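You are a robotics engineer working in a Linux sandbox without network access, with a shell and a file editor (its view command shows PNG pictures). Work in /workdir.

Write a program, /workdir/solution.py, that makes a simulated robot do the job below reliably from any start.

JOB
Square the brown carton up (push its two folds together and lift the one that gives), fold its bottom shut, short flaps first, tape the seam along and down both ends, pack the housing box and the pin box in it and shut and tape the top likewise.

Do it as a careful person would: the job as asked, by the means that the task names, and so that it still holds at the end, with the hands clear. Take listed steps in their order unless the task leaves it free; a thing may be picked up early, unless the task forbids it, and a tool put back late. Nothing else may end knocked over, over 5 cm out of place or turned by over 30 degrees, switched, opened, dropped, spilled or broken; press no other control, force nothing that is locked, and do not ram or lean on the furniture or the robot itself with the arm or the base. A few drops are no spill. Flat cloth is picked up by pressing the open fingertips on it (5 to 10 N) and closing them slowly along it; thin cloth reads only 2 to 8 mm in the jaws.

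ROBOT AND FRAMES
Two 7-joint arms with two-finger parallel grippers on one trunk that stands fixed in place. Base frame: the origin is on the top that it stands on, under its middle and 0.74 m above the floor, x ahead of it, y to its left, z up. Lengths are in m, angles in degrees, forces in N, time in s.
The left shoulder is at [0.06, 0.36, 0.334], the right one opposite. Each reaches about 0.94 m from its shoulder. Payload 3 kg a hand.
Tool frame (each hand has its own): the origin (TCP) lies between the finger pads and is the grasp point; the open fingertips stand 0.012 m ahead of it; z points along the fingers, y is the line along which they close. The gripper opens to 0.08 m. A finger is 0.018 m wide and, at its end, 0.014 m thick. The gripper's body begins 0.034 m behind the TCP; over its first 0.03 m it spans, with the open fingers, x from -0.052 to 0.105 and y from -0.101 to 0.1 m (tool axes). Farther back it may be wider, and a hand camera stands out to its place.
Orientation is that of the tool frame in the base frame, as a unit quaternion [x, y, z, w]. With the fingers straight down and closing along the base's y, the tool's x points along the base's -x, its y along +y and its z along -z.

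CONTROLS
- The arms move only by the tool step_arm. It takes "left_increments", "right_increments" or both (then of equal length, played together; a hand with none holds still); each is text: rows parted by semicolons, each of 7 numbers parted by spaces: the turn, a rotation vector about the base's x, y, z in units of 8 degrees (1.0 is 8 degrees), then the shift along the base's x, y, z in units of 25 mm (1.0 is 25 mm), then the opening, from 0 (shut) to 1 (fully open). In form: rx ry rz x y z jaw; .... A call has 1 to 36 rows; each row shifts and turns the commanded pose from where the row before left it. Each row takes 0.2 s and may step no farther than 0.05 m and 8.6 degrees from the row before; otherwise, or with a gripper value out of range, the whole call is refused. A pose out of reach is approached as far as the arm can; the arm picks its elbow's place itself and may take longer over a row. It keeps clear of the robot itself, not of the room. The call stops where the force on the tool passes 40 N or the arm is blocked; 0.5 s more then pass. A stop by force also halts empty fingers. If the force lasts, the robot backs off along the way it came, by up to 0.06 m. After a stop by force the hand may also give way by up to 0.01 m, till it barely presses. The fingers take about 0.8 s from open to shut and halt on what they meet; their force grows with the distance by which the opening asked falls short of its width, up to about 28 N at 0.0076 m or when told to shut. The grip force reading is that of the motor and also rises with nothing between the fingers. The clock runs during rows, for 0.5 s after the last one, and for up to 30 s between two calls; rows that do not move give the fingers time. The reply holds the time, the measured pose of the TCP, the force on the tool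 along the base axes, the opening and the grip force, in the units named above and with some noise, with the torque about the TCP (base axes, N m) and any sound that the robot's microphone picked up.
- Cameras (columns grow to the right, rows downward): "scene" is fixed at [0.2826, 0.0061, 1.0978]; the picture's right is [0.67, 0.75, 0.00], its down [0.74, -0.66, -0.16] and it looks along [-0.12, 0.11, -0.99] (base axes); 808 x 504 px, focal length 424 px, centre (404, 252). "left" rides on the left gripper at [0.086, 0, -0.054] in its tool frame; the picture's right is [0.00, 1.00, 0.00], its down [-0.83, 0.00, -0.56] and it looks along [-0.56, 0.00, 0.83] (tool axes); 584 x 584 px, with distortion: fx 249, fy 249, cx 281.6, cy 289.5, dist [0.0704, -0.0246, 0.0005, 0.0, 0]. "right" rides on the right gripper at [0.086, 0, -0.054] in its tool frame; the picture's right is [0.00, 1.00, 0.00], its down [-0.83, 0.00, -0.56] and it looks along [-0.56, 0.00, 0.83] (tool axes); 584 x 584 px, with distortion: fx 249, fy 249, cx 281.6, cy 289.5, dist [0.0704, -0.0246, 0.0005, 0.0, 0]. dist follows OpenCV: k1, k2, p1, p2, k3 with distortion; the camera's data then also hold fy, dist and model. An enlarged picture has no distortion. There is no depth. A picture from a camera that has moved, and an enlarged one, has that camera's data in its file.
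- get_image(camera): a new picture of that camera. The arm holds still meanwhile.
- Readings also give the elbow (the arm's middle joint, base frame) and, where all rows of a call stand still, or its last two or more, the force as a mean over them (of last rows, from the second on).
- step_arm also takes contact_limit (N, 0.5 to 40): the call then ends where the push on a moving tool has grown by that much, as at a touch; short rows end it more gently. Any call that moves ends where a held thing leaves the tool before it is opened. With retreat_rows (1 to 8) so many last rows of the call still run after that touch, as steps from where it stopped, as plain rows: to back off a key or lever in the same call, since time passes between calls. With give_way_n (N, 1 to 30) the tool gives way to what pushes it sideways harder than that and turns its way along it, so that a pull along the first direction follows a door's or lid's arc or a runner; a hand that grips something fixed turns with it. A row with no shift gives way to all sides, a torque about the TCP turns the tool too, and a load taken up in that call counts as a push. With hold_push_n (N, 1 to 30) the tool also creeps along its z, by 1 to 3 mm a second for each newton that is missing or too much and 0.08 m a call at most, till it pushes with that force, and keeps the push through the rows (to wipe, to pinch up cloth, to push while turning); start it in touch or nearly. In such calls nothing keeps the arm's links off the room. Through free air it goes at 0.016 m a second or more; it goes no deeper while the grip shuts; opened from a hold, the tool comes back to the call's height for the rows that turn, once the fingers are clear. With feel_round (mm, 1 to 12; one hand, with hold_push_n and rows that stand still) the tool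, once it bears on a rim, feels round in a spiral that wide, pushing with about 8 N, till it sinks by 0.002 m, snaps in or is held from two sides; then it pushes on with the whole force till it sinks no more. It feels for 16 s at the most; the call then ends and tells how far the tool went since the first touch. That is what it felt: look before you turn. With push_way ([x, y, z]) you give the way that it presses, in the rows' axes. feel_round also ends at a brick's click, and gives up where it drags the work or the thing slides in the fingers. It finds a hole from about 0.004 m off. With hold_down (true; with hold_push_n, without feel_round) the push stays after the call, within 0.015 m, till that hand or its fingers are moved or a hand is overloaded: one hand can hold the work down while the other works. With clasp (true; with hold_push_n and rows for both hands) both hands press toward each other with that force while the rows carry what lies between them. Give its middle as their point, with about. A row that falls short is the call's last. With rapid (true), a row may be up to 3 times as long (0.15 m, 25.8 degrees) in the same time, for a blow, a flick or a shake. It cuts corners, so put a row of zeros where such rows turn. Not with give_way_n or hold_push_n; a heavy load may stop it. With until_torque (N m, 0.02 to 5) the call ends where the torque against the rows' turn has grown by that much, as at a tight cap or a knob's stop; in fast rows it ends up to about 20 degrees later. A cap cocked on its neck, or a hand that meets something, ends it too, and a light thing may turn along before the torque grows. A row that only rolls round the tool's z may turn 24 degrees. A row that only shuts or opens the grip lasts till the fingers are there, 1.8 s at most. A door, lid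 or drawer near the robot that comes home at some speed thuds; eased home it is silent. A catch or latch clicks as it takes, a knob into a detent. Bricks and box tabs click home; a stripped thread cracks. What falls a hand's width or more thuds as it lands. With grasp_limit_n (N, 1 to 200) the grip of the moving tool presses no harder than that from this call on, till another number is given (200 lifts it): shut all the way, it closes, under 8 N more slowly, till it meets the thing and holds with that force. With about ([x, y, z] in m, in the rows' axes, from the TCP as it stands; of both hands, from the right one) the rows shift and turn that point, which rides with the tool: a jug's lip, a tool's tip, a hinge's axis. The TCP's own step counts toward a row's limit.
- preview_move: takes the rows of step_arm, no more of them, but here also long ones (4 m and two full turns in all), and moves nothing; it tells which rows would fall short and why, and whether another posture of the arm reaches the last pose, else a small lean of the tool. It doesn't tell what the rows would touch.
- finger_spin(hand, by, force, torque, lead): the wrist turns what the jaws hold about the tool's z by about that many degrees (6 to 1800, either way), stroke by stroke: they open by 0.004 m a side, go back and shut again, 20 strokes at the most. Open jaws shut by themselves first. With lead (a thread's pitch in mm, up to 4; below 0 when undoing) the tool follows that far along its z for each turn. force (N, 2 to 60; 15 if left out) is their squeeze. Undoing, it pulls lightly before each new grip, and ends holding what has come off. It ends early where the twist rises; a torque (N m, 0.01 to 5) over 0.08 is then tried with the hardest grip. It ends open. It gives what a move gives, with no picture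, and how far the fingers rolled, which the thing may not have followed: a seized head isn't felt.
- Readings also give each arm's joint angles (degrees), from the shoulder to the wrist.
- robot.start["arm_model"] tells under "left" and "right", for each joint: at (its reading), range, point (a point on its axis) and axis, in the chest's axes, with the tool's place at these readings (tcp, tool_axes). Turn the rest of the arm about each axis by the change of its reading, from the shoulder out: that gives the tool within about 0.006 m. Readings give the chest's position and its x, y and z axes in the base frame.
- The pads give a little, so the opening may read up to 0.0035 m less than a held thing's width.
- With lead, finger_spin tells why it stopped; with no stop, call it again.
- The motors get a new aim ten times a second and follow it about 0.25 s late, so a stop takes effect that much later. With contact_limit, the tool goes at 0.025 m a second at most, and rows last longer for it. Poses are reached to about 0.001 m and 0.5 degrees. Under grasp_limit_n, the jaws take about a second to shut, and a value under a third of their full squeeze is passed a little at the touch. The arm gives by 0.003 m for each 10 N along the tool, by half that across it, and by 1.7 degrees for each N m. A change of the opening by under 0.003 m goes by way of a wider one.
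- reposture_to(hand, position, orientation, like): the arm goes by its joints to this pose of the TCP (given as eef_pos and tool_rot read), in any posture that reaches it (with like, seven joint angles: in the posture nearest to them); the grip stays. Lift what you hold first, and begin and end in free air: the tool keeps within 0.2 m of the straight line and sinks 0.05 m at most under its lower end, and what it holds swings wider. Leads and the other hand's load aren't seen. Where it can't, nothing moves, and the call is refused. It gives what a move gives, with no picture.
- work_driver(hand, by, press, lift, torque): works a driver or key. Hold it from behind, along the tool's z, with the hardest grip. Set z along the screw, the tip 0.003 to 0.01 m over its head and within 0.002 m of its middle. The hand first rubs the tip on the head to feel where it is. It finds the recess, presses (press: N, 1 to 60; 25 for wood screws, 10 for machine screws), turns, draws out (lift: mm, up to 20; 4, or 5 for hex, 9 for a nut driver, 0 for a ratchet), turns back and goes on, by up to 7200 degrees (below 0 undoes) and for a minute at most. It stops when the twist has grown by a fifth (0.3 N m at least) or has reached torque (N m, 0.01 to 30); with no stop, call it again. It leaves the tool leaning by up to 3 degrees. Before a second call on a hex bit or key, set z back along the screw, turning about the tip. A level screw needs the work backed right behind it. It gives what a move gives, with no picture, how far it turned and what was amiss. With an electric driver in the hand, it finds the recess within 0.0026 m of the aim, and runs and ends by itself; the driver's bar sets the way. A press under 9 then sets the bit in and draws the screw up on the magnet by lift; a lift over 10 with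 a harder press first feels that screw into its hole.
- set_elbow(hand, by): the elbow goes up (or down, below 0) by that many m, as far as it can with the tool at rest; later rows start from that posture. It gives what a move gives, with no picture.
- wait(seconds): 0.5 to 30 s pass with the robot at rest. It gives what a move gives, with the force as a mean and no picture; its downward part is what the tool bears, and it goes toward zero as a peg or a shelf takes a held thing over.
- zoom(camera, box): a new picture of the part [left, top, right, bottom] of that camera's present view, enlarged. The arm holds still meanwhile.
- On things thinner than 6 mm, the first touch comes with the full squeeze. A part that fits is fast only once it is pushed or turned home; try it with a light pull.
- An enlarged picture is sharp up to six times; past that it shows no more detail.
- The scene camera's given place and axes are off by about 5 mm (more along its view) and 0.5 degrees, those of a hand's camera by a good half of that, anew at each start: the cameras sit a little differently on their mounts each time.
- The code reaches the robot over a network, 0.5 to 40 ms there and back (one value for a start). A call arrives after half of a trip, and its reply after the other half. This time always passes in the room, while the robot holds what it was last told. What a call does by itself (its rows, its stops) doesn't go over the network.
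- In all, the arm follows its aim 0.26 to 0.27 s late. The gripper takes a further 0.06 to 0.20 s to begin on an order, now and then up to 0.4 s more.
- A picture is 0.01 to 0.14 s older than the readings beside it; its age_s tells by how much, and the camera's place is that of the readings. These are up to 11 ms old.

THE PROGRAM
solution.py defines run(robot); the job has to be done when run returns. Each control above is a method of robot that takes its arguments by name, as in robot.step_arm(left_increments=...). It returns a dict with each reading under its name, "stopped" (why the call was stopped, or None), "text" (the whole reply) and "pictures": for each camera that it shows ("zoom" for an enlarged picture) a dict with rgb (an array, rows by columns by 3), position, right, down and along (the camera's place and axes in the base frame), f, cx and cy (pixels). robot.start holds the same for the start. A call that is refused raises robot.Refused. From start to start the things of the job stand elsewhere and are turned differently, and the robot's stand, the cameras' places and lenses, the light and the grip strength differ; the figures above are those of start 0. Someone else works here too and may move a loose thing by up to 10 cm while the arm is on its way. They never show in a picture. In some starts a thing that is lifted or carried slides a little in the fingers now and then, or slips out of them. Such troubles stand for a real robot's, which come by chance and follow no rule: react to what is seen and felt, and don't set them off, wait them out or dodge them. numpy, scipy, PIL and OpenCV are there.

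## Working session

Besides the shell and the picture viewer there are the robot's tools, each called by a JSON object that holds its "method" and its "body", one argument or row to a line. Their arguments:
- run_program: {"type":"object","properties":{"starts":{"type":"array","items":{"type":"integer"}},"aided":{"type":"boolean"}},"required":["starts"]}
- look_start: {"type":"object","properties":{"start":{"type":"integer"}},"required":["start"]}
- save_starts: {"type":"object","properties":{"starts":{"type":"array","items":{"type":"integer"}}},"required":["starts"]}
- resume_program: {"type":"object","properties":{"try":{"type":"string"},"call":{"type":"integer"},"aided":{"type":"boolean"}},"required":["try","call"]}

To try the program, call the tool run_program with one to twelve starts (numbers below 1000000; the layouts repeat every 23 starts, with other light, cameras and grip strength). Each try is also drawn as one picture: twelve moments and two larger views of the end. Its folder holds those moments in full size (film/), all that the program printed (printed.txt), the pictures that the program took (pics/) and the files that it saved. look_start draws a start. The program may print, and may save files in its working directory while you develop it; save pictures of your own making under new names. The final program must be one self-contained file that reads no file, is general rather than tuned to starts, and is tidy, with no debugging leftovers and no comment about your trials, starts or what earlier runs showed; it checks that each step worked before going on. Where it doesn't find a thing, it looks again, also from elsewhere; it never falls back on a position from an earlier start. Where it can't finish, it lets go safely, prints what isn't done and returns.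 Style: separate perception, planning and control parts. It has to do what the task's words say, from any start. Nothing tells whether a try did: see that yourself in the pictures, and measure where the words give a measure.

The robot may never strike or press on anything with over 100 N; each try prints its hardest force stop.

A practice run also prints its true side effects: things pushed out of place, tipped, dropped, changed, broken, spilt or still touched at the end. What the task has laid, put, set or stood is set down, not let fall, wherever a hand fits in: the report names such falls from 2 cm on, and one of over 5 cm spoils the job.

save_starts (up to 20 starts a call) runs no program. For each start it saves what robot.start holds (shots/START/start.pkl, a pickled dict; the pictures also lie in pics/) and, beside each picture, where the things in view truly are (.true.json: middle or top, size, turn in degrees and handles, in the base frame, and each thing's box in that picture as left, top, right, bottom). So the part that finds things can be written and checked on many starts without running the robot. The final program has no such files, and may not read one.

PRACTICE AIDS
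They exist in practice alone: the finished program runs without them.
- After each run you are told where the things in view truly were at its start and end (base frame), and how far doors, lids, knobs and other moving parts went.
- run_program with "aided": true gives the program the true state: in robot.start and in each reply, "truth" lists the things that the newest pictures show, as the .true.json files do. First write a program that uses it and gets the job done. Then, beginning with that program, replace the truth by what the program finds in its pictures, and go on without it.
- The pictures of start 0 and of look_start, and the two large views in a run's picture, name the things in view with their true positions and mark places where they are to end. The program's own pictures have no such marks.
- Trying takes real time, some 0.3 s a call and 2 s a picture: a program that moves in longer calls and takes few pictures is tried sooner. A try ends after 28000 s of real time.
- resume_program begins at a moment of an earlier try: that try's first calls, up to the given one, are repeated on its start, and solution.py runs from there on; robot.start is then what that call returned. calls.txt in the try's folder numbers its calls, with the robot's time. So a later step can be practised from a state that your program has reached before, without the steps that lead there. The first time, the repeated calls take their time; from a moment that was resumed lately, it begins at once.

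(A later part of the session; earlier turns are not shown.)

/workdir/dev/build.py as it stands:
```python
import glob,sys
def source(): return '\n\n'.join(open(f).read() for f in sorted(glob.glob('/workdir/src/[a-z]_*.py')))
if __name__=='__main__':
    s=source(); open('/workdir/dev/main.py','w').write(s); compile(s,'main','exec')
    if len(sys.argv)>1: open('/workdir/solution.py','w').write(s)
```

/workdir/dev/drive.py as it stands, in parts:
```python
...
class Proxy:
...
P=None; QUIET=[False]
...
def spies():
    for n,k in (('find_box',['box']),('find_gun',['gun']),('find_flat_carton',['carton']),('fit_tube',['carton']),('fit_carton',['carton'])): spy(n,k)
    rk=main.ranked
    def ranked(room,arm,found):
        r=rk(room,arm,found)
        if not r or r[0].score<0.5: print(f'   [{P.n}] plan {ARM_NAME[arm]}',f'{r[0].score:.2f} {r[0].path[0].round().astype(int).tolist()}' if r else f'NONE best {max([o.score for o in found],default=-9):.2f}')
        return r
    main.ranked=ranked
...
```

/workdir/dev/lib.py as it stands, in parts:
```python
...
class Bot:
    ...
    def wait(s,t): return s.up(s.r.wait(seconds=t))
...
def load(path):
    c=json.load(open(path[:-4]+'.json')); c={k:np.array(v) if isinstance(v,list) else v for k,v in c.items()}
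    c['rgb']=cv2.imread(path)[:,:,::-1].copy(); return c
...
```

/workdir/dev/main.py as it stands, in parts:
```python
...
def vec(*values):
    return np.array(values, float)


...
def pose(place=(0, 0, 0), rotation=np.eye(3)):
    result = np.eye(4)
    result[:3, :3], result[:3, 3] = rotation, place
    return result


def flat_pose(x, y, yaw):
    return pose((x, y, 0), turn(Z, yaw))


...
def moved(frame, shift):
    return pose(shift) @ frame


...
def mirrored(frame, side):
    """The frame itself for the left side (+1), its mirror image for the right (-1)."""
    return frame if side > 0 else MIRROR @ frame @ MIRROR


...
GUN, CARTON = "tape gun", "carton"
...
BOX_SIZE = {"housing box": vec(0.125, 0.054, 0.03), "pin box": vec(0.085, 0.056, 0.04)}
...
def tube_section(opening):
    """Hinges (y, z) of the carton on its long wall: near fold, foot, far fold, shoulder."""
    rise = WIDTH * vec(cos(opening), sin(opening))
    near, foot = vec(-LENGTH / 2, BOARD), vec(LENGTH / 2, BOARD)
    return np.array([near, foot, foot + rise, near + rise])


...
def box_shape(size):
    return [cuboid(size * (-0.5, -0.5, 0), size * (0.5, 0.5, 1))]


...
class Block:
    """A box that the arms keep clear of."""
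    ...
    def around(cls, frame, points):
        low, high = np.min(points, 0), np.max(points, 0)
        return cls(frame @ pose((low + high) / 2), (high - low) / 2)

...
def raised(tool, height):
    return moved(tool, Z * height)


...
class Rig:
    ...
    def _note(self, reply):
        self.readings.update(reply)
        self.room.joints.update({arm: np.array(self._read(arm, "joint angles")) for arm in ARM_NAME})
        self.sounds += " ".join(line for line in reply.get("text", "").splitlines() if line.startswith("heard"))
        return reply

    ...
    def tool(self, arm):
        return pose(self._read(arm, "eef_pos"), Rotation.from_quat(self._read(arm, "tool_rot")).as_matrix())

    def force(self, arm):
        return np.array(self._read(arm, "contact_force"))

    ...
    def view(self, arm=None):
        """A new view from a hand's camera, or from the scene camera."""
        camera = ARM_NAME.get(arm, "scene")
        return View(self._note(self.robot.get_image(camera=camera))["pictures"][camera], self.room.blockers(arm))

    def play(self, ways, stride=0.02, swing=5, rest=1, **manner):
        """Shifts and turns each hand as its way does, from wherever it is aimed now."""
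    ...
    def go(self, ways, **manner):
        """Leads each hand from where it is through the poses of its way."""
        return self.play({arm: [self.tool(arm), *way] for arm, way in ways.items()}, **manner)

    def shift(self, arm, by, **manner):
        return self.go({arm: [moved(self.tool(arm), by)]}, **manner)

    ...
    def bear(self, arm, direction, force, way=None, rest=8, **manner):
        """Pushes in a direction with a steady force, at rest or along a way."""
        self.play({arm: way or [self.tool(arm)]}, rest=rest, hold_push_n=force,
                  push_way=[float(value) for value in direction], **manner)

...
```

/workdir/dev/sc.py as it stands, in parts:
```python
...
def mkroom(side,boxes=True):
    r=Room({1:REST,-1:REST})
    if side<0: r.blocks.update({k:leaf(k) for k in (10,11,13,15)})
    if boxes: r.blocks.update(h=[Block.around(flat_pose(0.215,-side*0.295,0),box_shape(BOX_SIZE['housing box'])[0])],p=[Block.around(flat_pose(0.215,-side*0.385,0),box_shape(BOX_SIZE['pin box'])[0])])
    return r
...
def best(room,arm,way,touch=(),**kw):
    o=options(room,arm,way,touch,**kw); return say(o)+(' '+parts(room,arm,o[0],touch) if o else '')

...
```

```bash
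cd /workdir; cat >> dev/drive.py <<'E'
def job_at(robot,tr,stage,n=0,verbose=False):
    global P
    spies()
    k,_,job=pickle.load(open(glob.glob(f'/workdir/runs/{tr:03d}_*/state_{stage}.pkl')[0],'rb')); P=Proxy(robot,n,verbose); job.rig.robot=P; job.rig._note(robot.start)
    return job
E
cat > solution.py <<'E'
import sys; sys.path.insert(0,'/workdir/dev')
import drive
from main import *
def run(robot):
    job=drive.job_at(robot,53,3,109,True); rig=job.rig; side=job.side
    rig.jaws={-side:0.06,side:0}
    print(job.tube[:3,3], rig.force(side), rig.force(-side))
    rig.view()
    rig._note(drive.P.wait(seconds=10))
    rig.view()
    corner=lambda *os:[job.tube @ mirrored(pose(np.r_[0, tube_section(o)[2]]), side) for o in os]
    rig.play({side:corner(93,85,75)},stride=0.004,rest=3)
    rig.view()
    rig.play({side:corner(75,85,93)},stride=0.004,rest=3)
    rig.go({-side: [moved(rig.tool(-side), -side * Y * 0.01), moved(rig.tool(-side), -side * Y * 0.035 + Z * 0.02), moved(rig.tool(-side), -side * Y * 0.035 + Z * 0.02+X*0.15)]}, stride=0.01)
    rig.view()
    for o in (105,112,120):
        rig.play({side:corner(*np.linspace(93,o,5))},stride=0.004,rest=3)
        rig.view()
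        rig.play({side:corner(*np.linspace(o,78,7))},stride=0.004,rest=3)
        rig.view()
        rig.play({side:corner(78,85,93)},stride=0.004,rest=3)
E
```

```text
(no output)
```

{"method": "resume_program", "body": {
  "try": "054_start0",
  "call": 109,
  "aided": true
}}

```text
start 0: the program ran to its end; ended at 282 s after 24 calls; force stops 0; side effects: none; picture: runs/055_start0/film.png
truly, at the start (base frame, m): housing box middle [0.196, -0.172, 0.015], turned -57.0 degrees; brown carton inside top [0.16, 0.165, 0.089], turned 90.0 degrees; pin box middle [0.043, -0.122, 0.02], turned -80.0 degrees; brown carton back bottom flap middle [0.209, 0.335, 0.012], turned to 0.0 degrees (shut 90.0, open 0.0)
truly, at the end (base frame, m): brown carton middle [0.182, -0.09, 0.002], turned 93.0 degrees; housing box middle [0.25, -0.267, 0.015], turned -179.0 degrees; pin box middle [0.266, -0.359, 0.02], turned -180.0 degrees; brown carton back bottom flap middle [0.269, 0.059, 0.095], turned to 0.2 degrees (shut 90.0, open 0.0); brown carton back wall middle [0.175, 0.054, 0.095], turned to 148.2 degrees (shut 90.0, open 0.0); brown carton right bottom flap middle [0.263, 0.107, 0.048], turned to 1.3 degrees (shut 90.0, open 0.0); brown carton left bottom flap middle [0.275, -0.134, 0.05], turned to 0.3 degrees (shut 90.0, open 0.0); brown carton back top flap middle [0.082, 0.05, 0.095], turned to 0.0 degrees (shut 90.0, open 0.0); brown carton front bottom flap middle [0.276, -0.085, 0.002], turned to 0.5 degrees (shut 90.0, open 0.0); brown carton left wall middle [0.185, -0.139, 0.05], turned to 31.8 degrees (shut 90.0, open 0.0); brown carton left top flap middle [0.095, -0.143, 0.05], turned to 0.0 degrees (shut 90.0,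 open 0.0)
truly, parts that move: brown carton back bottom flap turns from 90 (shut) to 0 (open) degrees: 0 at the start, 0 to 0.2 on the way, 0.2 at the end; brown carton back wall turns from 90 (shut) to 0 (open) degrees: 178 at the start, 92.4 to 178 on the way, 148.2 at the end; brown carton front bottom flap turns from 90 (shut) to 0 (open) degrees: 0 at the start, 0 to 0.5 on the way, 0.5 at the end; brown carton left bottom flap turns from 90 (shut) to 0 (open) degrees: 0.3 at the start, 0.3 to 0.3 on the way, 0.3 at the end; brown carton left wall turns from 90 (shut) to 0 (open) degrees: 2 at the start, 2 to 87.6 on the way, 31.8 at the end; brown carton back top flap turns from 90 (shut) to 0 (open) degrees: 0 at the start, 0 to 0 on the way, 0 at the end; brown carton front top flap turns from 90 (shut) to 0 (open) degrees: 0 at the start, 0 to 0.9 on the way, 0.8 at the end; brown carton left top flap turns from 90 (shut) to 0 (open) degrees: 0 at the start, 0 to 0 on the way, 0 at the end
[ 0.1978 -0.0371  0.    ] [1.8 5.3 5.9] [-0.3 -7.7 -0.1]
   [110|pic1] scene fB:0 fT:1 inside:[0.227, -0.048, 0.089],96.0 kB:0 kT:0 kW:93 lB:0 lT:0 lW:87 rT:-0
   [112|pic2] scene fB:0 fT:1 inside:[0.227, -0.047, 0.089],96.0 kB:0 kT:0 kW:92 lB:0 lT:0 lW:88 rT:-0
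   [113] l p[0.247, 0.1396, 0.1727] F[0.7, 0.6, 0.9] o0.0001 
   [114|pic3] scene fB:0 fT:1 inside:[0.227, -0.088, 0.089],93.0 kB:0 kT:0 kW:148 lB:0 lT:0 lW:32
   [115] l p[0.2444, 0.0876, 0.1786] F[-0.2, -0.5, 0.0] o0.0001 
   [116] r p[0.3885, -0.254, 0.0631] F[-0.4, 0.3, 0.0] o0.0603 
   [117|pic4] scene fB:0 fT:1 inside:[0.227, -0.088, 0.089],93.0 kB:0 kT:0 kW:148 lB:0 lT:0 lW:32
   [118] l p[0.2426, 0.0518, 0.1735] F[-0.1, 0.6, -0.9] o0.0001 
   [119|pic5] scene fB:0 fT:1 inside:[0.227, -0.088, 0.089],93.0 kB:0 kT:0 kW:148 lB:0 lT:0 lW:32
   [120] l p[0.2474, 0.1305, 0.1758] F[0.4, -1.1, 0.3] o0.0001 
   [121|pic6] scene fB:0 fT:1 inside:[0.227, -0.088, 0.089],93.0 kB:0 kT:0 kW:148 lB:0 lT:0 lW:32
   [122] l p[0.244, 0.0865, 0.1791] F[-0.1, 0.1, -0.6] o0.0001 
   [123] l p[0.2416, 0.0322, 0.1669] F[0.2, -0.6, -0.3] o0.0001 
   [124|pic7] scene fB:0 fT:1 inside:[0.227, -0.088, 0.089],93.0 kB:0 kT:0 kW:148 lB:0 lT:0 lW:32
   [125] l p[0.2475, 0.131, 0.1762] F[-0.5, -0.3, -0.5] o0.0001 
   [126|pic8] scene fB:0 fT:1 inside:[0.227, -0.088, 0.089],93.0 kB:0 kT:0 kW:148 lB:0 lT:0 lW:32
   [127] l p[0.2456, 0.0881, 0.179] F[0.6, 0.0, -0.9] o0.0001 
   [128] l p[0.2405, 0.0125, 0.1572] F[-0.2, -0.5, 0.4] o0.0001 
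   [129|pic9] scene fB:0 fT:1 inside:[0.227, -0.088, 0.089],93.0 kB:0 kT:0 kW:148 lB:0 lT:0 lW:32
   [130] l p[0.2481, 0.1331, 0.1754] F[-0.4, 0.0, 0.8] o0.0001 
   [131] l p[0.2481, 0.133, 0.1754] F[-0.4, -0.4, -0.6] o0.0001 
   [132|pic10] scene fB:0 fT:1 inside:[0.227, -0.088, 0.089],93.0 kB:0 kT:0 kW:148 lB:0 lT:0 lW:32
   [133] l p[0.2452, 0.0894, 0.1783] F[-0.2, -0.4, -1.0] o0.0001
```

```bash
cd /workdir; cat > solution.py <<'E'
import sys; sys.path.insert(0,'/workdir/dev')
import drive
from main import *
def run(robot):
    job=drive.job_at(robot,53,3,109,True); rig=job.rig; side=job.side
    rig.jaws={-side:0.06,side:0}
    corner=lambda *os:[job.tube @ mirrored(pose(np.r_[0, tube_section(o)[2]]), side) for o in os]
    rig.go({-side: [moved(rig.tool(-side), -side * Y * 0.01), moved(rig.tool(-side), -side * Y * 0.035 + Z * 0.02), moved(rig.tool(-side), -side * Y * 0.035 + Z * 0.02+X*0.22)]}, stride=0.01)
    rig.view()
    for a,b in ((93,101),(101,109),(109,117),(117,105),(105,93),(93,85),(85,78)):
        rig.play({side:corner(*np.linspace(a,b,3))},stride=0.004,rest=3)
        rig.view()
E
```

```text
(no output)
```

{"method": "resume_program", "body": {
  "try": "054_start0",
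  "call": 109,
  "aided": true
}}

```text
start 0: the program ran to its end; ended at 237 s after 16 calls; force stops 0; side effects: none; picture: runs/056_start0/film.png
truly, at the start (base frame, m): housing box middle [0.196, -0.172, 0.015], turned -57.0 degrees; brown carton inside top [0.16, 0.165, 0.089], turned 90.0 degrees; pin box middle [0.043, -0.122, 0.02], turned -80.0 degrees; brown carton back bottom flap middle [0.209, 0.335, 0.012], turned to 0.0 degrees (shut 90.0, open 0.0)
truly, at the end (base frame, m): brown carton middle [0.155, -0.146, 0.002], turned 80.0 degrees; housing box middle [0.236, -0.313, 0.015], turned -180.0 degrees; brown carton inside top [0.199, -0.154, 0.089], turned 80.0 degrees; brown carton right wall middle [0.188, 0.044, 0.046], turned to 31.4 degrees (shut 90.0, open 0.0); brown carton right bottom flap middle [0.277, 0.028, 0.047], turned to 1.3 degrees (shut 90.0, open 0.0); brown carton back wall middle [0.18, -0.004, 0.094], turned to 148.6 degrees (shut 90.0, open 0.0); brown carton back bottom flap middle [0.272, -0.02, 0.094], turned to 0.2 degrees (shut 90.0, open 0.0); brown carton right top flap middle [0.1, 0.06, 0.046], turned to -0.8 degrees (shut 90.0, open 0.0); brown carton back top flap middle [0.088, 0.013, 0.094], turned to 0.0 degrees (shut 90.0, open 0.0); brown carton left bottom flap middle [0.235, -0.209, 0.049], turned to 1.6 degrees (shut 90.0, open 0.0); brown carton front bottom flap middle [0.247, -0.163, 0.002], turned to -0.0 degrees (shut 90.0, open 0.0); brown carton left wall middle [0.146, -0.194, 0.05], turned to 31.4 degrees (shut 90.0, open 0.0); brown carton front top flap middle [0.062, -0.13, 0.003], turned to 1.3 degrees (shut 90.0, open 0.0); brown carton left top flap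 middle [0.058, -0.178, 0.05], turned to 0.0 degrees (shut 90.0, open 0.0)
truly, parts that move: brown carton back bottom flap turns from 90 (shut) to 0 (open) degrees: 0 at the start, 0 to 0.2 on the way, 0.2 at the end; brown carton left wall turns from 90 (shut) to 0 (open) degrees: 87.3 at the start, 31.4 to 88.1 on the way, 31.4 at the end; brown carton left bottom flap turns from 90 (shut) to 0 (open) degrees: 0.3 at the start, 0.3 to 1.6 on the way, 1.6 at the end; brown carton right bottom flap turns from 90 (shut) to 0 (open) degrees: 3.8 at the start, 1.3 to 3.8 on the way, 1.3 at the end; brown carton right wall turns from 90 (shut) to 0 (open) degrees: 87.3 at the start, 31.4 to 88.1 on the way, 31.4 at the end; brown carton left top flap turns from 90 (shut) to 0 (open) degrees: 0 at the start, 0 to 0 on the way, 0 at the end; brown carton back wall turns from 90 (shut) to 0 (open) degrees: 92.7 at the start, 91.9 to 148.6 on the way, 148.6 at the end; brown carton front bottom flap turns from 90 (shut) to 0 (open) degrees: 0.1 at the start, 0 to 0.1 on the way, -0 at the end
   [110] r p[0.4592, -0.2535, 0.0623] F[0.0, 0.5, 0.0] o0.0603 
   [111|pic1] scene :[0.183, -0.053, 0.002],96.0 fB:0 fT:1 kB:0 kT:0 kW:92 lB:0 lT:0 lW:88 rB:2 rT:-0 rW:88
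   [112] l p[0.2439, 0.0644, 0.1755] F[2.7, 0.4, 1.6] o0.0001 
   [113|pic2] scene :[0.17, -0.127, 0.003],86.0 fB:0 fT:1 kB:0 kT:0 kW:116 lB:1 lT:0 lW:64 rB:1 rT:-1 rW:64
   [114] l p[0.2423, 0.0403, 0.1699] F[-0.2, -0.5, 0.0] o0.0001 
   [115|pic3] scene :[0.155, -0.146, 0.002],80.0 fB:-0 fT:1 kB:0 kT:0 kW:149 lB:2 lT:0 lW:31 rB:1 rT:-1 rW:31
   [116] l p[0.2411, 0.0194, 0.16] F[0.2, 0.6, -0.6] o0.0001 
   [117|pic4] scene :[0.155, -0.146, 0.002],80.0 fB:-0 fT:1 kB:0 kT:0 kW:149 lB:2 lT:0 lW:31 rB:1 rT:-1 rW:31
   [118] l p[0.243, 0.0519, 0.1724] F[-0.2, -0.1, 0.2] o0.0001 
   [119|pic5] scene :[0.155, -0.146, 0.002],80.0 fB:-0 fT:1 inside:[0.199, -0.154, 0.089],80.0 kB:0 kT:0 kW:149 lB:2 lT:0 lW:31 rB:1 rT:-1 rW:31
   [120] l p[0.2446, 0.0862, 0.1776] F[-0.5, 0.6, -0.5] o0.0001 
   [121|pic6] scene :[0.155, -0.146, 0.002],80.0 fB:-0 fT:1 inside:[0.199, -0.154, 0.089],80.0 kB:0 kT:0 kW:149 lB:2 lT:0 lW:31 rB:1 rT:-1 rW:31
   [122] l p[0.2459, 0.1101, 0.1794] F[-0.6, -0.1, 1.3] o0.0001 
   [123|pic7] scene :[0.155, -0.146, 0.002],80.0 fB:-0 fT:1 inside:[0.199, -0.154, 0.089],80.0 kB:0 kT:0 kW:149 lB:2 lT:0 lW:31 rB:1 rT:-1 rW:31
   [124] l p[0.2472, 0.1297, 0.1752] F[0.3, -0.1, 0.2] o0.0001 
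   [125|pic8] scene :[0.155, -0.146, 0.002],80.0 fB:-0 fT:1 inside:[0.199, -0.154, 0.089],80.0 kB:0 kT:0 kW:149 lB:2 lT:0 lW:31 rB:1 rT:-1 rW:31
```

```bash
cd /workdir; cat > solution.py <<'E'
import sys; sys.path.insert(0,'/workdir/dev')
import drive
from main import *
def run(robot):
    job=drive.job_at(robot,53,3,109,True); rig=job.rig; side=job.side
    rig.jaws={-side:0.06,side:0}
    corner=lambda *os:[job.tube @ mirrored(pose(np.r_[0, tube_section(o)[2]]), side) for o in os]
    z=rig.tool(side)[:3,2]
    print(rig.tool(side))
    for i in range(7):
        rig.play({side:[pose(),pose(z*0.004)]},stride=0.002,rest=3)
        print(drive.P.n, rig.readings['left_wrist_torque'])
        if rig.force(side)[2]>16: break
    rig.view()
    rig.go({-side: [moved(rig.tool(-side), -side * Y * 0.01), moved(rig.tool(-side), -side * Y * 0.035 + Z * 0.02), moved(rig.tool(-side), -side * Y * 0.035 + Z * 0.02+X*0.22)]}, stride=0.01)
    rig.view()
    rig.bear(side,-Z,12)
    for a,b in ((93,101),(101,109),(109,117),(117,105),(105,93),(93,85),(85,78)):
        rig.bear(side,-Z,12,corner(*np.linspace(a,b,3)),stride=0.004,rest=3)
        rig.view()
E
```

```text
(no output)
```

{"method": "resume_program", "body": {
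  "try": "054_start0",
  "call": 109,
  "aided": true
}}

```text
start 0: the program ran to its end; ended at 241 s after 19 calls; force stops 0; side effects: dp carton back bottom is still touched; picture: runs/057_start0/film.png
truly, at the start (base frame, m): housing box middle [0.196, -0.172, 0.015], turned -57.0 degrees; brown carton inside top [0.16, 0.165, 0.089], turned 90.0 degrees; pin box middle [0.043, -0.122, 0.02], turned -80.0 degrees; brown carton back bottom flap middle [0.209, 0.335, 0.012], turned to 0.0 degrees (shut 90.0, open 0.0)
truly, at the end (base frame, m): brown carton middle [0.177, -0.057, 0.002], turned 94.0 degrees; housing box middle [0.25, -0.267, 0.015], turned -179.0 degrees; brown carton right bottom flap middle [0.257, 0.094, 0.084], turned to 1.1 degrees (shut 90.0, open 0.0); brown carton right wall middle [0.167, 0.089, 0.085], turned to 73.4 degrees (shut 90.0, open 0.0); brown carton back bottom flap middle [0.269, -0.002, 0.166], turned to 2.7 degrees (shut 90.0, open 0.0); brown carton back wall middle [0.175, -0.009, 0.169], turned to 106.6 degrees (shut 90.0, open 0.0); brown carton right top flap middle [0.078, 0.082, 0.086], turned to 0.4 degrees (shut 90.0, open 0.0); brown carton left bottom flap middle [0.275, -0.148, 0.085], turned to 0.3 degrees (shut 90.0, open 0.0); brown carton back top flap middle [0.082, -0.015, 0.169], turned to 0.0 degrees (shut 90.0, open 0.0); brown carton front bottom flap middle [0.271, -0.05, 0.002], turned to 0.9 degrees (shut 90.0, open 0.0); brown carton left wall middle [0.185, -0.154, 0.086], turned to 73.4 degrees (shut 90.0, open 0.0); brown carton front top flap middle [0.084, -0.064, 0.003], turned to 0.8 degrees (shut 90.0, open 0.0); brown carton left top flap middle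 [0.095, -0.161, 0.087], turned to 0.0 degrees (shut 90.0, open 0.0)
truly, parts that move: brown carton back bottom flap turns from 90 (shut) to 0 (open) degrees: 0 at the start, 0 to 2.7 on the way, 2.7 at the end; brown carton left wall turns from 90 (shut) to 0 (open) degrees: 87.3 at the start, 73.4 to 115.3 on the way, 73.4 at the end; brown carton left bottom flap turns from 90 (shut) to 0 (open) degrees: 0.3 at the start, 0.3 to 0.3 on the way, 0.3 at the end; brown carton right bottom flap turns from 90 (shut) to 0 (open) degrees: 3.8 at the start, 1.1 to 4 on the way, 1.1 at the end; brown carton right wall turns from 90 (shut) to 0 (open) degrees: 87.3 at the start, 73.4 to 115.3 on the way, 73.4 at the end; brown carton left top flap turns from 90 (shut) to 0 (open) degrees: 0 at the start, 0 to 0 on the way, 0 at the end; brown carton back wall turns from 90 (shut) to 0 (open) degrees: 92.7 at the start, 64.7 to 106.6 on the way, 106.6 at the end; brown carton front bottom flap turns from 90 (shut) to 0 (open) degrees: 0.1 at the start, 0.1 to 4.5 on the way, 0.9 at the end
[[-0.1045  0.9918 -0.074   0.2448]
 [ 0.8286  0.128   0.545   0.0877]
 [ 0.55   -0.0044 -0.8351  0.1805]
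 [ 0.      0.      0.      1.    ]]
   [110] l p[0.245, 0.089, 0.1799] F[1.0, 4.5, 16.8] o0.0001 
110 [-0.04, 0.1, -0.02]
   [111|pic1] scene :[0.183, -0.053, 0.002],96.0 fB:0 fT:1 kB:0 kT:0 kW:93 lB:0 lT:0 lW:87 rB:4 rT:-0 rW:87
   [112] r p[0.4586, -0.2542, 0.0618] F[0.2, -0.4, -0.4] o0.0603 
   [113|pic2] scene :[0.183, -0.053, 0.002],96.0 fB:0 fT:1 kB:0 kT:0 kW:92 lB:0 lT:0 lW:88 rB:2 rT:-0 rW:88
   [114] l p[0.2443, 0.0876, 0.1706] F[0.1, 0.9, 10.0] o0.0001 {'hold_push_n': 12}
   [115] l p[0.2444, 0.0639, 0.1691] F[4.6, -0.3, 11.9] o0.0001 {'hold_push_n': 12}
   [116|pic3] scene :[0.181, -0.053, 0.002],96.0 fB:0 fT:1 kB:0 kT:0 kW:82 lB:0 lT:0 lW:98 rB:2 rT:-0 rW:98
   [117] l p[0.2428, 0.0401, 0.164] F[3.8, -1.9, 10.4] o0.0001 {'hold_push_n': 12}
   [118|pic4] scene :[0.177, -0.052, 0.002],96.0 fB:0 fT:1 kB:0 kT:0 kW:73 lB:0 lT:0 lW:107 rB:2 rT:-0 rW:107
   [119] l p[0.2426, 0.0181, 0.1557] F[5.8, -3.0, 10.7] o0.0001 {'hold_push_n': 12}
   [120|pic5] scene :[0.174, -0.051, 0.002],96.0 fB:0 fT:1 kB:0 kT:0 kW:65 lB:0 lT:0 lW:115 rB:2 rT:-2 rW:115
   [121] l p[0.2434, 0.0511, 0.166] F[1.2, -3.3, 13.7] o0.0001 {'hold_push_n': 12}
   [122|pic6] scene :[0.174, -0.05, 0.003],96.0 fB:2 fT:1 kB:0 kT:0 kW:76 lB:0 lT:0 lW:104 rB:1 rT:0 rW:104
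   [123] l p[0.2458, 0.087, 0.1694] F[0.6, 0.4, 12.8] o0.0001 {'hold_push_n': 12}
   [124|pic7] scene :[0.174, -0.05, 0.005],96.0 fB:4 fT:1 kB:0 kT:0 kW:88 lB:0 lT:0 lW:92 rB:1 rT:0 rW:92
   [125] l p[0.2461, 0.1108, 0.1675] F[-1.5, 2.9, 14.5] o0.0001 {'hold_push_n': 12}
   [126|pic8] scene :[0.174, -0.05, 0.006],96.0 fB:4 fT:1 kB:0 kT:0 kW:97 lB:0 lT:0 lW:83 rB:1 rT:0 rW:83
   [127] l p[0.2474, 0.1325, 0.1599] F[-0.5, 2.5, 8.8] o0.0001 {'hold_push_n': 12}
   [128|pic9] scene :[0.177, -0.057, 0.002],94.0 fB:1 fT:1 kB:3 kT:0 kW:107 lB:0 lT:0 lW:73 rB:1 rT:0 rW:73
```

```bash
cd /workdir; cat > solution.py <<'E'
import sys; sys.path.insert(0,'/workdir/dev')
import drive
from main import *
def run(robot):
    job=drive.job_at(robot,53,3,109,True); rig=job.rig; side=job.side
    rig.jaws={-side:0.06,side:0}
    corner=lambda *os:[job.tube @ mirrored(pose(np.r_[0, tube_section(o)[2]]), side) for o in os]
    rig.go({-side: [moved(rig.tool(-side), -side * Y * 0.01), moved(rig.tool(-side), -side * Y * 0.035 + Z * 0.02), moved(rig.tool(-side), -side * Y * 0.035 + Z * 0.02+X*0.22)]}, stride=0.01)
    rig.shift(side,Z*0.0)
    for a,b in ((105,117),(117,128),(128,115),(115,103),(103,93)):
        rig.bear(side,-Z,10,corner(*np.linspace(a,b,3)),stride=0.004,rest=3)
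        rig.view()
    rig.shift(side,Z*0.008,stride=0.002); rig.view()
    rig.shift(side,Z*0.04,stride=0.005); rig.view()
E
cat > solution.py <<'E'
import sys; sys.path.insert(0,'/workdir/dev')
import drive
from main import *
def run(robot):
    job=drive.job_at(robot,53,3,119,True); rig=job.rig; side=job.side
    rig.jaws={-side:0.06,side:0}
    corner=lambda *os:[job.tube @ mirrored(pose(np.r_[0, tube_section(o)[2]]), side) for o in os]
    for a,b in ((117,105),(105,91)):
        rig.bear(side,-Z,10,corner(*np.linspace(a,b,3)),stride=0.004,rest=3)
        rig.view()
    rig.shift(side,Z*0.008,stride=0.002); rig.view()
    rig.shift(side,Z*0.04,stride=0.005); rig.view()
E
```

```text
(no output)
```

{"method": "resume_program", "body": {
  "try": "057_start0",
  "call": 119,
  "aided": true
}}

```text
start 0: the program ran to its end; ended at 240 s after 8 calls; force stops 0; side effects: none; picture: runs/058_start0/film.png
truly, at the start (base frame, m): housing box middle [0.196, -0.172, 0.015], turned -57.0 degrees; brown carton inside top [0.16, 0.165, 0.089], turned 90.0 degrees; pin box middle [0.043, -0.122, 0.02], turned -80.0 degrees; brown carton back bottom flap middle [0.209, 0.335, 0.012], turned to 0.0 degrees (shut 90.0, open 0.0)
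truly, at the end (base frame, m): brown carton middle [0.174, -0.061, 0.002], turned 91.0 degrees; housing box middle [0.25, -0.267, 0.015], turned -179.0 degrees; brown carton back bottom flap middle [0.266, 0.044, 0.14], turned to 0.2 degrees (shut 90.0, open 0.0); brown carton back wall middle [0.172, 0.042, 0.141], turned to 127.4 degrees (shut 90.0, open 0.0); brown carton right bottom flap middle [0.261, 0.113, 0.07], turned to 1.0 degrees (shut 90.0, open 0.0); brown carton right wall middle [0.171, 0.112, 0.07], turned to 52.6 degrees (shut 90.0, open 0.0); brown carton back top flap middle [0.078, 0.04, 0.141], turned to 0.0 degrees (shut 90.0, open 0.0); brown carton right top flap middle [0.081, 0.111, 0.069], turned to -1.3 degrees (shut 90.0, open 0.0); brown carton left bottom flap middle [0.266, -0.129, 0.072], turned to 0.3 degrees (shut 90.0, open 0.0); brown carton front bottom flap middle [0.268, -0.059, 0.003], turned to 1.2 degrees (shut 90.0, open 0.0); brown carton left wall middle [0.176, -0.131, 0.072], turned to 52.6 degrees (shut 90.0, open 0.0); brown carton front top flap middle [0.081, -0.063, 0.002], turned to 0.8 degrees (shut 90.0, open 0.0); brown carton left top flap middle [0.086, -0.133, 0.072], turned to 0.0 degrees (shut 90.0, open 0.0)
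truly, parts that move: brown carton back bottom flap turns from 90 (shut) to 0 (open) degrees: 0 at the start, 0 to 0.2 on the way, 0.2 at the end; brown carton left wall turns from 90 (shut) to 0 (open) degrees: 87.3 at the start, 52.6 to 115.3 on the way, 52.6 at the end; brown carton left bottom flap turns from 90 (shut) to 0 (open) degrees: 0.3 at the start, 0.3 to 0.3 on the way, 0.3 at the end; brown carton right bottom flap turns from 90 (shut) to 0 (open) degrees: 3.8 at the start, 1 to 4 on the way, 1 at the end; brown carton right wall turns from 90 (shut) to 0 (open) degrees: 87.3 at the start, 52.6 to 115.3 on the way, 52.6 at the end; brown carton left top flap turns from 90 (shut) to 0 (open) degrees: 0 at the start, 0 to 0 on the way, 0 at the end; brown carton back wall turns from 90 (shut) to 0 (open) degrees: 92.7 at the start, 64.7 to 127.4 on the way, 127.4 at the end; brown carton front bottom flap turns from 90 (shut) to 0 (open) degrees: 0.1 at the start, 0.1 to 4.1 on the way, 1.2 at the end
   [120] l p[0.2435, 0.0515, 0.1637] F[0.4, -3.0, 10.5] o0.0001 {'hold_push_n': 10}
   [121|pic1] scene :[0.172, -0.042, 0.003],96.0 fB:2 fT:1 kB:0 kT:0 kW:73 lB:0 lT:0 lW:107 rB:1 rT:-1 rW:107
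   [122] l p[0.2455, 0.0928, 0.1693] F[0.3, 0.6, 10.6] o0.0001 {'hold_push_n': 10}
   [123|pic2] scene :[0.172, -0.042, 0.005],96.0 fB:4 fT:1 kB:0 kT:0 kW:88 lB:0 lT:0 lW:92 rB:1 rT:-1 rW:92
   [124] l p[0.2439, 0.0938, 0.174] F[0.4, 0.4, 0.8] o0.0001 
   [125|pic3] scene :[0.174, -0.061, 0.002],91.0 fB:1 fT:1 kB:0 kT:0 kW:98 lB:0 lT:0 lW:82 rB:1 rT:-1 rW:82
   [126] l p[0.2445, 0.0947, 0.2141] F[-0.2, -0.1, -0.1] o0.0001 
   [127|pic4] scene :[0.174, -0.061, 0.002],91.0 fB:1 fT:1 kB:0 kT:0 kW:127 lB:0 lT:0 lW:53 rB:1 rT:-1 rW:53
```

```bash
cd /workdir; cat dev/sc.py; cat dev/dry.py; cat dev/d2.sh
```

```text
from main import *
import time,sys
np.set_printoptions(precision=3,suppress=True,linewidth=160)
LF={2:(0.529,-0.25,-90),3:(0.559,-0.073,-87),4:(0.537,-0.137,-85),5:(0.523,-0.193,-91),10:(0.498,-0.187,-78),11:(0.471,-0.053,-87),12:(0.566,-0.134,-90),13:(0.453,-0.284,-93),15:(0.49,-0.091,-76)}
def leaf(k):
    x,y,yaw=LF[k]; return [Block.around(flat_pose(x,y,yaw+90)@pose((-0.0965,0,0),turn(Y,28)),cuboid((0,-0.21,0),(0.03,0.21,0.3)))]
def mkroom(side,boxes=True):
    r=Room({1:REST,-1:REST})
    if side<0: r.blocks.update({k:leaf(k) for k in (10,11,13,15)})
    if boxes: r.blocks.update(h=[Block.around(flat_pose(0.215,-side*0.295,0),box_shape(BOX_SIZE['housing box'])[0])],p=[Block.around(flat_pose(0.215,-side*0.385,0),box_shape(BOX_SIZE['pin box'])[0])])
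    return r
def say(o): return 'none' if not o else f"{o[0].score:.2f} n{sum(x.score>0.5 for x in o)} {o[0].path[0].round().astype(int).tolist()}->{o[0].path[-1].round().astype(int).tolist()}"
def parts(room,arm,o,touch=()):
    P=o.path; S=P[::3]; C,r=arm_spheres(arm,S,room.loads[arm]); f=np.vstack([BASE_SPHERES,POST_SPHERES])
    g=lambda a,b:(C[:,a:b],r[a:b])
    d=dict(jm=joint_margin(P).min(),dex=np.linalg.svd(Chain(S).jacobian(),compute_uv=False)[:,-1].min(),base=sphere_gap(*g(5,29),BASE_SPHERES[:,:3],BASE_SPHERES[:,3]).min()-FOOT_GAP,post=sphere_gap(*g(2,None),POST_SPHERES[:,:3],POST_SPHERES[:,3]).min(),self=sphere_gap(*g(10,None),*g(0,5)).min(),fold=sphere_gap(*g(18,None),*g(7,12)).min(),tab=(C[:,:18,2]-r[:18]).min(),htab=(C[:,18:26,2]-r[18:26]).min())
    oc,orr=arm_spheres(-arm,np.atleast_2d(room.joints[-arm]),room.loads[-arm]); d['other']=sphere_gap(C,r,oc.reshape(-1,3),np.tile(orr,len(oc))).min()-ARM_GAP
    for k,b in room.blocks.items(): d[k]=min(x.gaps(*g(0,18 if k in touch else None)).min() for x in b)
    return ' '.join(f'{k}:{v:.3f}' for k,v in d.items() if k in('jm','dex') or v<0.035)
def best(room,arm,way,touch=(),**kw):
    o=options(room,arm,way,touch,**kw); return say(o)+(' '+parts(room,arm,o[0],touch) if o else '')

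import json
def layout(s):
    T={}
    for c in('scene','left','right'):
        for x in json.load(open(f'/workdir/shots/{s}/pics/000_{c}.true.json'))['things']: T[x['name']]=x
    return T
def fr(t): return flat_pose(*t['centre'][:2],t['yaw'])

def who(room,arm,o):
    C,r=arm_spheres(arm,o.path,room.loads[arm]); out=[]
    def mn(a,b,c,rr,tag,off=0):
        d=np.linalg.norm(C[:,a:b,None]-c[...,None,:,:],axis=-1)-r[a:b,None]-rr; t,i,j=np.unravel_index(d.argmin(),d.shape); out.append(f'{tag}:{d.min()-off:.3f}@{t}/{len(C)} s{i+a}-{j}')
    mn(5,None,BASE_SPHERES[:,:3],BASE_SPHERES[:,3],'base'); mn(10,None,C[:,:5],r[:5],'self')
    oc,orr=arm_spheres(-arm,room.joints[-arm],room.loads[-arm]); mn(0,None,oc,orr,'other',ARM_GAP)
    return ' '.join(out)
"""kinematic dry run"""
import main,pickle,sys,traceback,inspect
from sc import *
LOG=[]
def caller():
    return '/'.join(f.function for f in inspect.stack(0)[2:9][::-1] if f.filename.endswith('main.py') and f.function not in('attempt','go','shift','begin','approach','view_from'))
class Bot:
    Refused=KeyError
    def __init__(s,k): s.start=pickle.load(open(f'/workdir/shots/{k}/start.pkl','rb'))
class FRig(Rig):
    def tool(s,arm): return tool_pose(arm,s.room.joints[arm])
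    def force(s,arm):
        c=caller()
        if 'square_up' in c: return vec(0,arm*22,0)
        return vec(0,0,4)
    def opening(s,arm):
        c=caller(); return 0.053 if 'box' in c else 0.022 if 'gun' in c else 0.015
    def view(s,arm=None): return None
    def _swing(s,arm,goal,most): s.room.joints[arm]=np.array(goal,float)
    def feel(s,arm,by,**k): s.shift(arm,np.array(by)*0.55); return True
    def bear(s,arm,d,f,way=None,**k):
        if k.get('hold_down'): s.shift(arm,-Z*0.006)
        if way: s.play({arm:way})
    def play(s,ways,**k):
        for arm,way in ways.items():
            T=[s.tool(arm)]
            for a,b in zip(way,way[1:]):
                sh,sp=difference(a,b); T.append(pose(T[-1][:3,3]+sh,turn(sp,1)@T[-1][:3,:3]))
            if len(T)<2: continue
            P,e=follow(arm,s.room.joints[arm][None],subdivide(T,*FINE)); P=P[0]
            g=s.room.clearance(arm,P,('table',*s.room.blocks)).min() if len(ways)==1 else 1
            if e[0]>0.005 or joint_margin(P).min()<2 or g<0: LOG.append(f'!{caller()} err{e[0]:.3f} jm{joint_margin(P).min():.0f} gap{g:.3f}')
            s.room.joints[arm]=P[-1]
        return False
def truth(k):
    T=layout(k); side=1 if T['housing box']['centre'][1]<0 else -1
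    F={n:fr(T[n]) for n in BOX_SIZE}
    import json,os
    G=json.load(open('/workdir/dev/layouts.json'))[str(k)]
    F[GUN]=flat_pose(*G['gun']); F[CARTON]=flat_pose(*G['flat'])
    return side,F,G.get('leaf')
def leafblock(x,y,yaw): return [Block.around(flat_pose(x,y,yaw+90)@pose((-0.0965,0,0),turn(Y,28)),cuboid((-0.008,-0.25,0),(0.05,0.25,0.3)))]
def dry(k,upto=99,first=0):
    side,F,lf=truth(k); main.Rig=FRig; job=Job(Bot(k)); b=job.bench
    def survey():
        for arm in ARM_NAME: b.overviews(arm)
        for n,f in F.items(): b.put(n,f)
        if lf: job.room.blocks['leaflet']=leafblock(*lf)
        return side
    b.survey=survey; b.pick_out=lambda n,v:True
    main.fit_tube=lambda v,f,s,o:Match(vec(*f[:2,3],yaw_of(f),o),1,1)
    main.fit_carton=lambda v,g:(g,Match(0,1,1))
    main.print=lambda *a,**k:LOG.append('plan %.2f'%a[1]) if a[0]=='plan' else None
    def ranked(room,arm,found):
        r=RK(room,arm,found)
        if not r or r[0].score<0.3:
            o=r[0] if r else max(found,key=lambda o:o.score,default=None)
            LOG.append(f'{caller()} {o.score:.2f} '+parts(room,arm,o,('table',CARTON)) if o else caller()+' none')
        return r
    main.ranked=ranked; LOG.clear(); t=time.time()
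    for i,(name,step) in enumerate(job.steps()[:upto]):
        n=len(LOG)
        try: step()
        except Trouble as e: LOG.append(f'FAIL {i} {name}: {e}'); break
    print(f'== {k} side {side} {time.time()-t:.0f}s',*dict.fromkeys(LOG),sep='\n   ',flush=True)
    return job
RK=main.ranked
if __name__=='__main__':
    for k in sys.argv[1].split(','): dry(int(k),int(sys.argv[2]) if len(sys.argv)>2 else 99)
cd /workdir; python3 dev/build.py; cd dev; export OMP_NUM_THREADS=1 OPENBLAS_NUM_THREADS=1
(python3 dry.py $1 $3 > /tmp/a.txt 2>&1 & python3 dry.py $2 $3 > /tmp/b.txt 2>&1; wait); cat /tmp/a.txt /tmp/b.txt
```

```bash
cd /workdir/dev; cat > s11.py <<'E'
from sc import *
import main
for side in (1,-1):
  room=mkroom(side,False); room.blocks.update(h=[Block.around(flat_pose(0.25,-side*0.268,0),box_shape(BOX_SIZE['housing box'])[0])])
  for tx in (0.2,0.215):
    for dx in (0,-0.015,-0.03):
      for slide in (0.05,):
        tube=flat_pose(tx,-0.04*side,0)
        def P(h,o,s): return tube@mirrored(moved(h(o,s),vec(dx,slide*np.clip((o-30)/50,0,1),0)),side)
        st=[(2,-0.015)]+[(o,0) for o in range(2,93,10)]
        w={-side:[P(stop_pose,*s) for s in st],side:[P(lift_pose,*s) for s in st+[(o,0) for o in (105,120,135)]]}
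        print(side,tx,dx,slide)
        for arm in w: print('    ',best(room,arm,[raised(w[arm][0],0.05)]+w[arm],(CARTON,'table')))
E
python3 s11.py
```

```text
1 0.2 0 0.05
     0.73 n4 [12, 17, 42, 153, 140, -18, -179]->[23, 21, 34, 152, 134, -16, -170] jm:15.162 dex:0.030 h:0.022
     0.72 n5 [-93, 84, 74, 163, -72, 92, 68]->[-15, 81, 88, 130, -65, 110, 36] jm:11.449 dex:0.141 self:0.023 htab:0.027
1 0.2 -0.015 0.05
     0.73 n5 [23, 15, 31, 153, 151, -16, -189]->[33, 19, 24, 151, 146, -14, -181] jm:13.094 dex:0.040 h:0.022
     0.39 n0 [-95, 84, 74, 165, -73, 92, 68]->[-15, 82, 88, 131, -65, 110, 39] jm:9.019 dex:0.135 base:0.027 self:0.010 htab:0.027
1 0.2 -0.03 0.05
     0.73 n4 [25, 14, 31, 155, 151, -15, -186]->[37, 18, 23, 153, 145, -13, -177] jm:13.358 dex:0.037 h:0.022
     0.22 n0 [-57, -28, 94, 171, 53, 58, -20]->[-34, -38, 104, 138, 28, 71, -36] jm:3.477 dex:0.050 base:0.015 post:0.028 htab:0.027
1 0.215 0 0.05
     0.73 n5 [9, 19, 42, 151, 139, -19, -181]->[19, 22, 35, 150, 133, -17, -173] jm:13.833 dex:0.033 h:0.022
     0.85 n7 [-90, 79, 75, 160, -69, 87, 65]->[-16, 76, 87, 129, -63, 106, 33] jm:13.548 dex:0.148 htab:0.027
1 0.215 -0.015 0.05
     0.73 n4 [12, 17, 42, 153, 140, -18, -179]->[23, 21, 34, 152, 134, -16, -170] jm:15.162 dex:0.030 h:0.022
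     0.72 n5 [-93, 84, 74, 163, -72, 92, 68]->[-15, 81, 88, 130, -65, 110, 36] jm:11.449 dex:0.141 self:0.023 htab:0.027
1 0.215 -0.03 0.05
     0.73 n5 [23, 15, 31, 153, 151, -16, -189]->[33, 19, 24, 151, 146, -14, -181] jm:13.094 dex:0.040 h:0.022
     0.39 n0 [-95, 84, 74, 165, -73, 92, 68]->[-15, 82, 88, 131, -65, 110, 39] jm:9.019 dex:0.135 base:0.027 self:0.010 htab:0.027
-1 0.2 0 0.05
     0.73 n4 [12, 17, 42, 153, 140, -18, -179]->[23, 21, 34, 152, 134, -16, -170] jm:15.162 dex:0.030 h:0.022
     0.72 n5 [-93, 84, 74, 163, -72, 92, 68]->[-15, 81, 88, 130, -65, 110, 36] jm:11.449 dex:0.141 self:0.023 htab:0.027
-1 0.2 -0.015 0.05
     0.73 n5 [23, 15, 31, 153, 151, -16, -189]->[33, 19, 24, 151, 146, -14, -181] jm:13.094 dex:0.040 h:0.022
     0.39 n0 [-95, 84, 74, 165, -73, 92, 68]->[-15, 82, 88, 131, -65, 110, 39] jm:9.019 dex:0.135 base:0.027 self:0.010 htab:0.027
-1 0.2 -0.03 0.05
     0.73 n4 [25, 14, 31, 155, 151, -15, -186]->[37, 18, 23, 153, 145, -13, -177] jm:13.358 dex:0.037 h:0.022
     0.22 n0 [-57, -28, 94, 171, 53, 58, -20]->[-34, -38, 104, 138, 28, 71, -36] jm:3.477 dex:0.050 base:0.015 post:0.028 htab:0.027
-1 0.215 0 0.05
     0.73 n5 [9, 19, 42, 151, 139, -19, -181]->[19, 22, 35, 150, 133, -17, -173] jm:13.833 dex:0.033 11:0.031 h:0.022
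     0.85 n7 [-90, 79, 75, 160, -69, 87, 65]->[-16, 76, 87, 129, -63, 106, 33] jm:13.548 dex:0.148 htab:0.027 13:0.027
-1 0.215 -0.015 0.05
     0.73 n4 [12, 17, 42, 153, 140, -18, -179]->[23, 21, 34, 152, 134, -16, -170] jm:15.162 dex:0.030 h:0.022
     0.72 n5 [-93, 84, 74, 163, -72, 92, 68]->[-15, 81, 88, 130, -65, 110, 36] jm:11.449 dex:0.141 self:0.023 htab:0.027
-1 0.215 -0.03 0.05
     0.73 n5 [23, 15, 31, 153, 151, -16, -189]->[33, 19, 24, 151, 146, -14, -181] jm:13.094 dex:0.040 h:0.022
     0.39 n0 [-95, 84, 74, 165, -73, 92, 68]->[-15, 82, 88, 131, -65, 110, 39] jm:9.019 dex:0.135 base:0.027 self:0.010 htab:0.027
```

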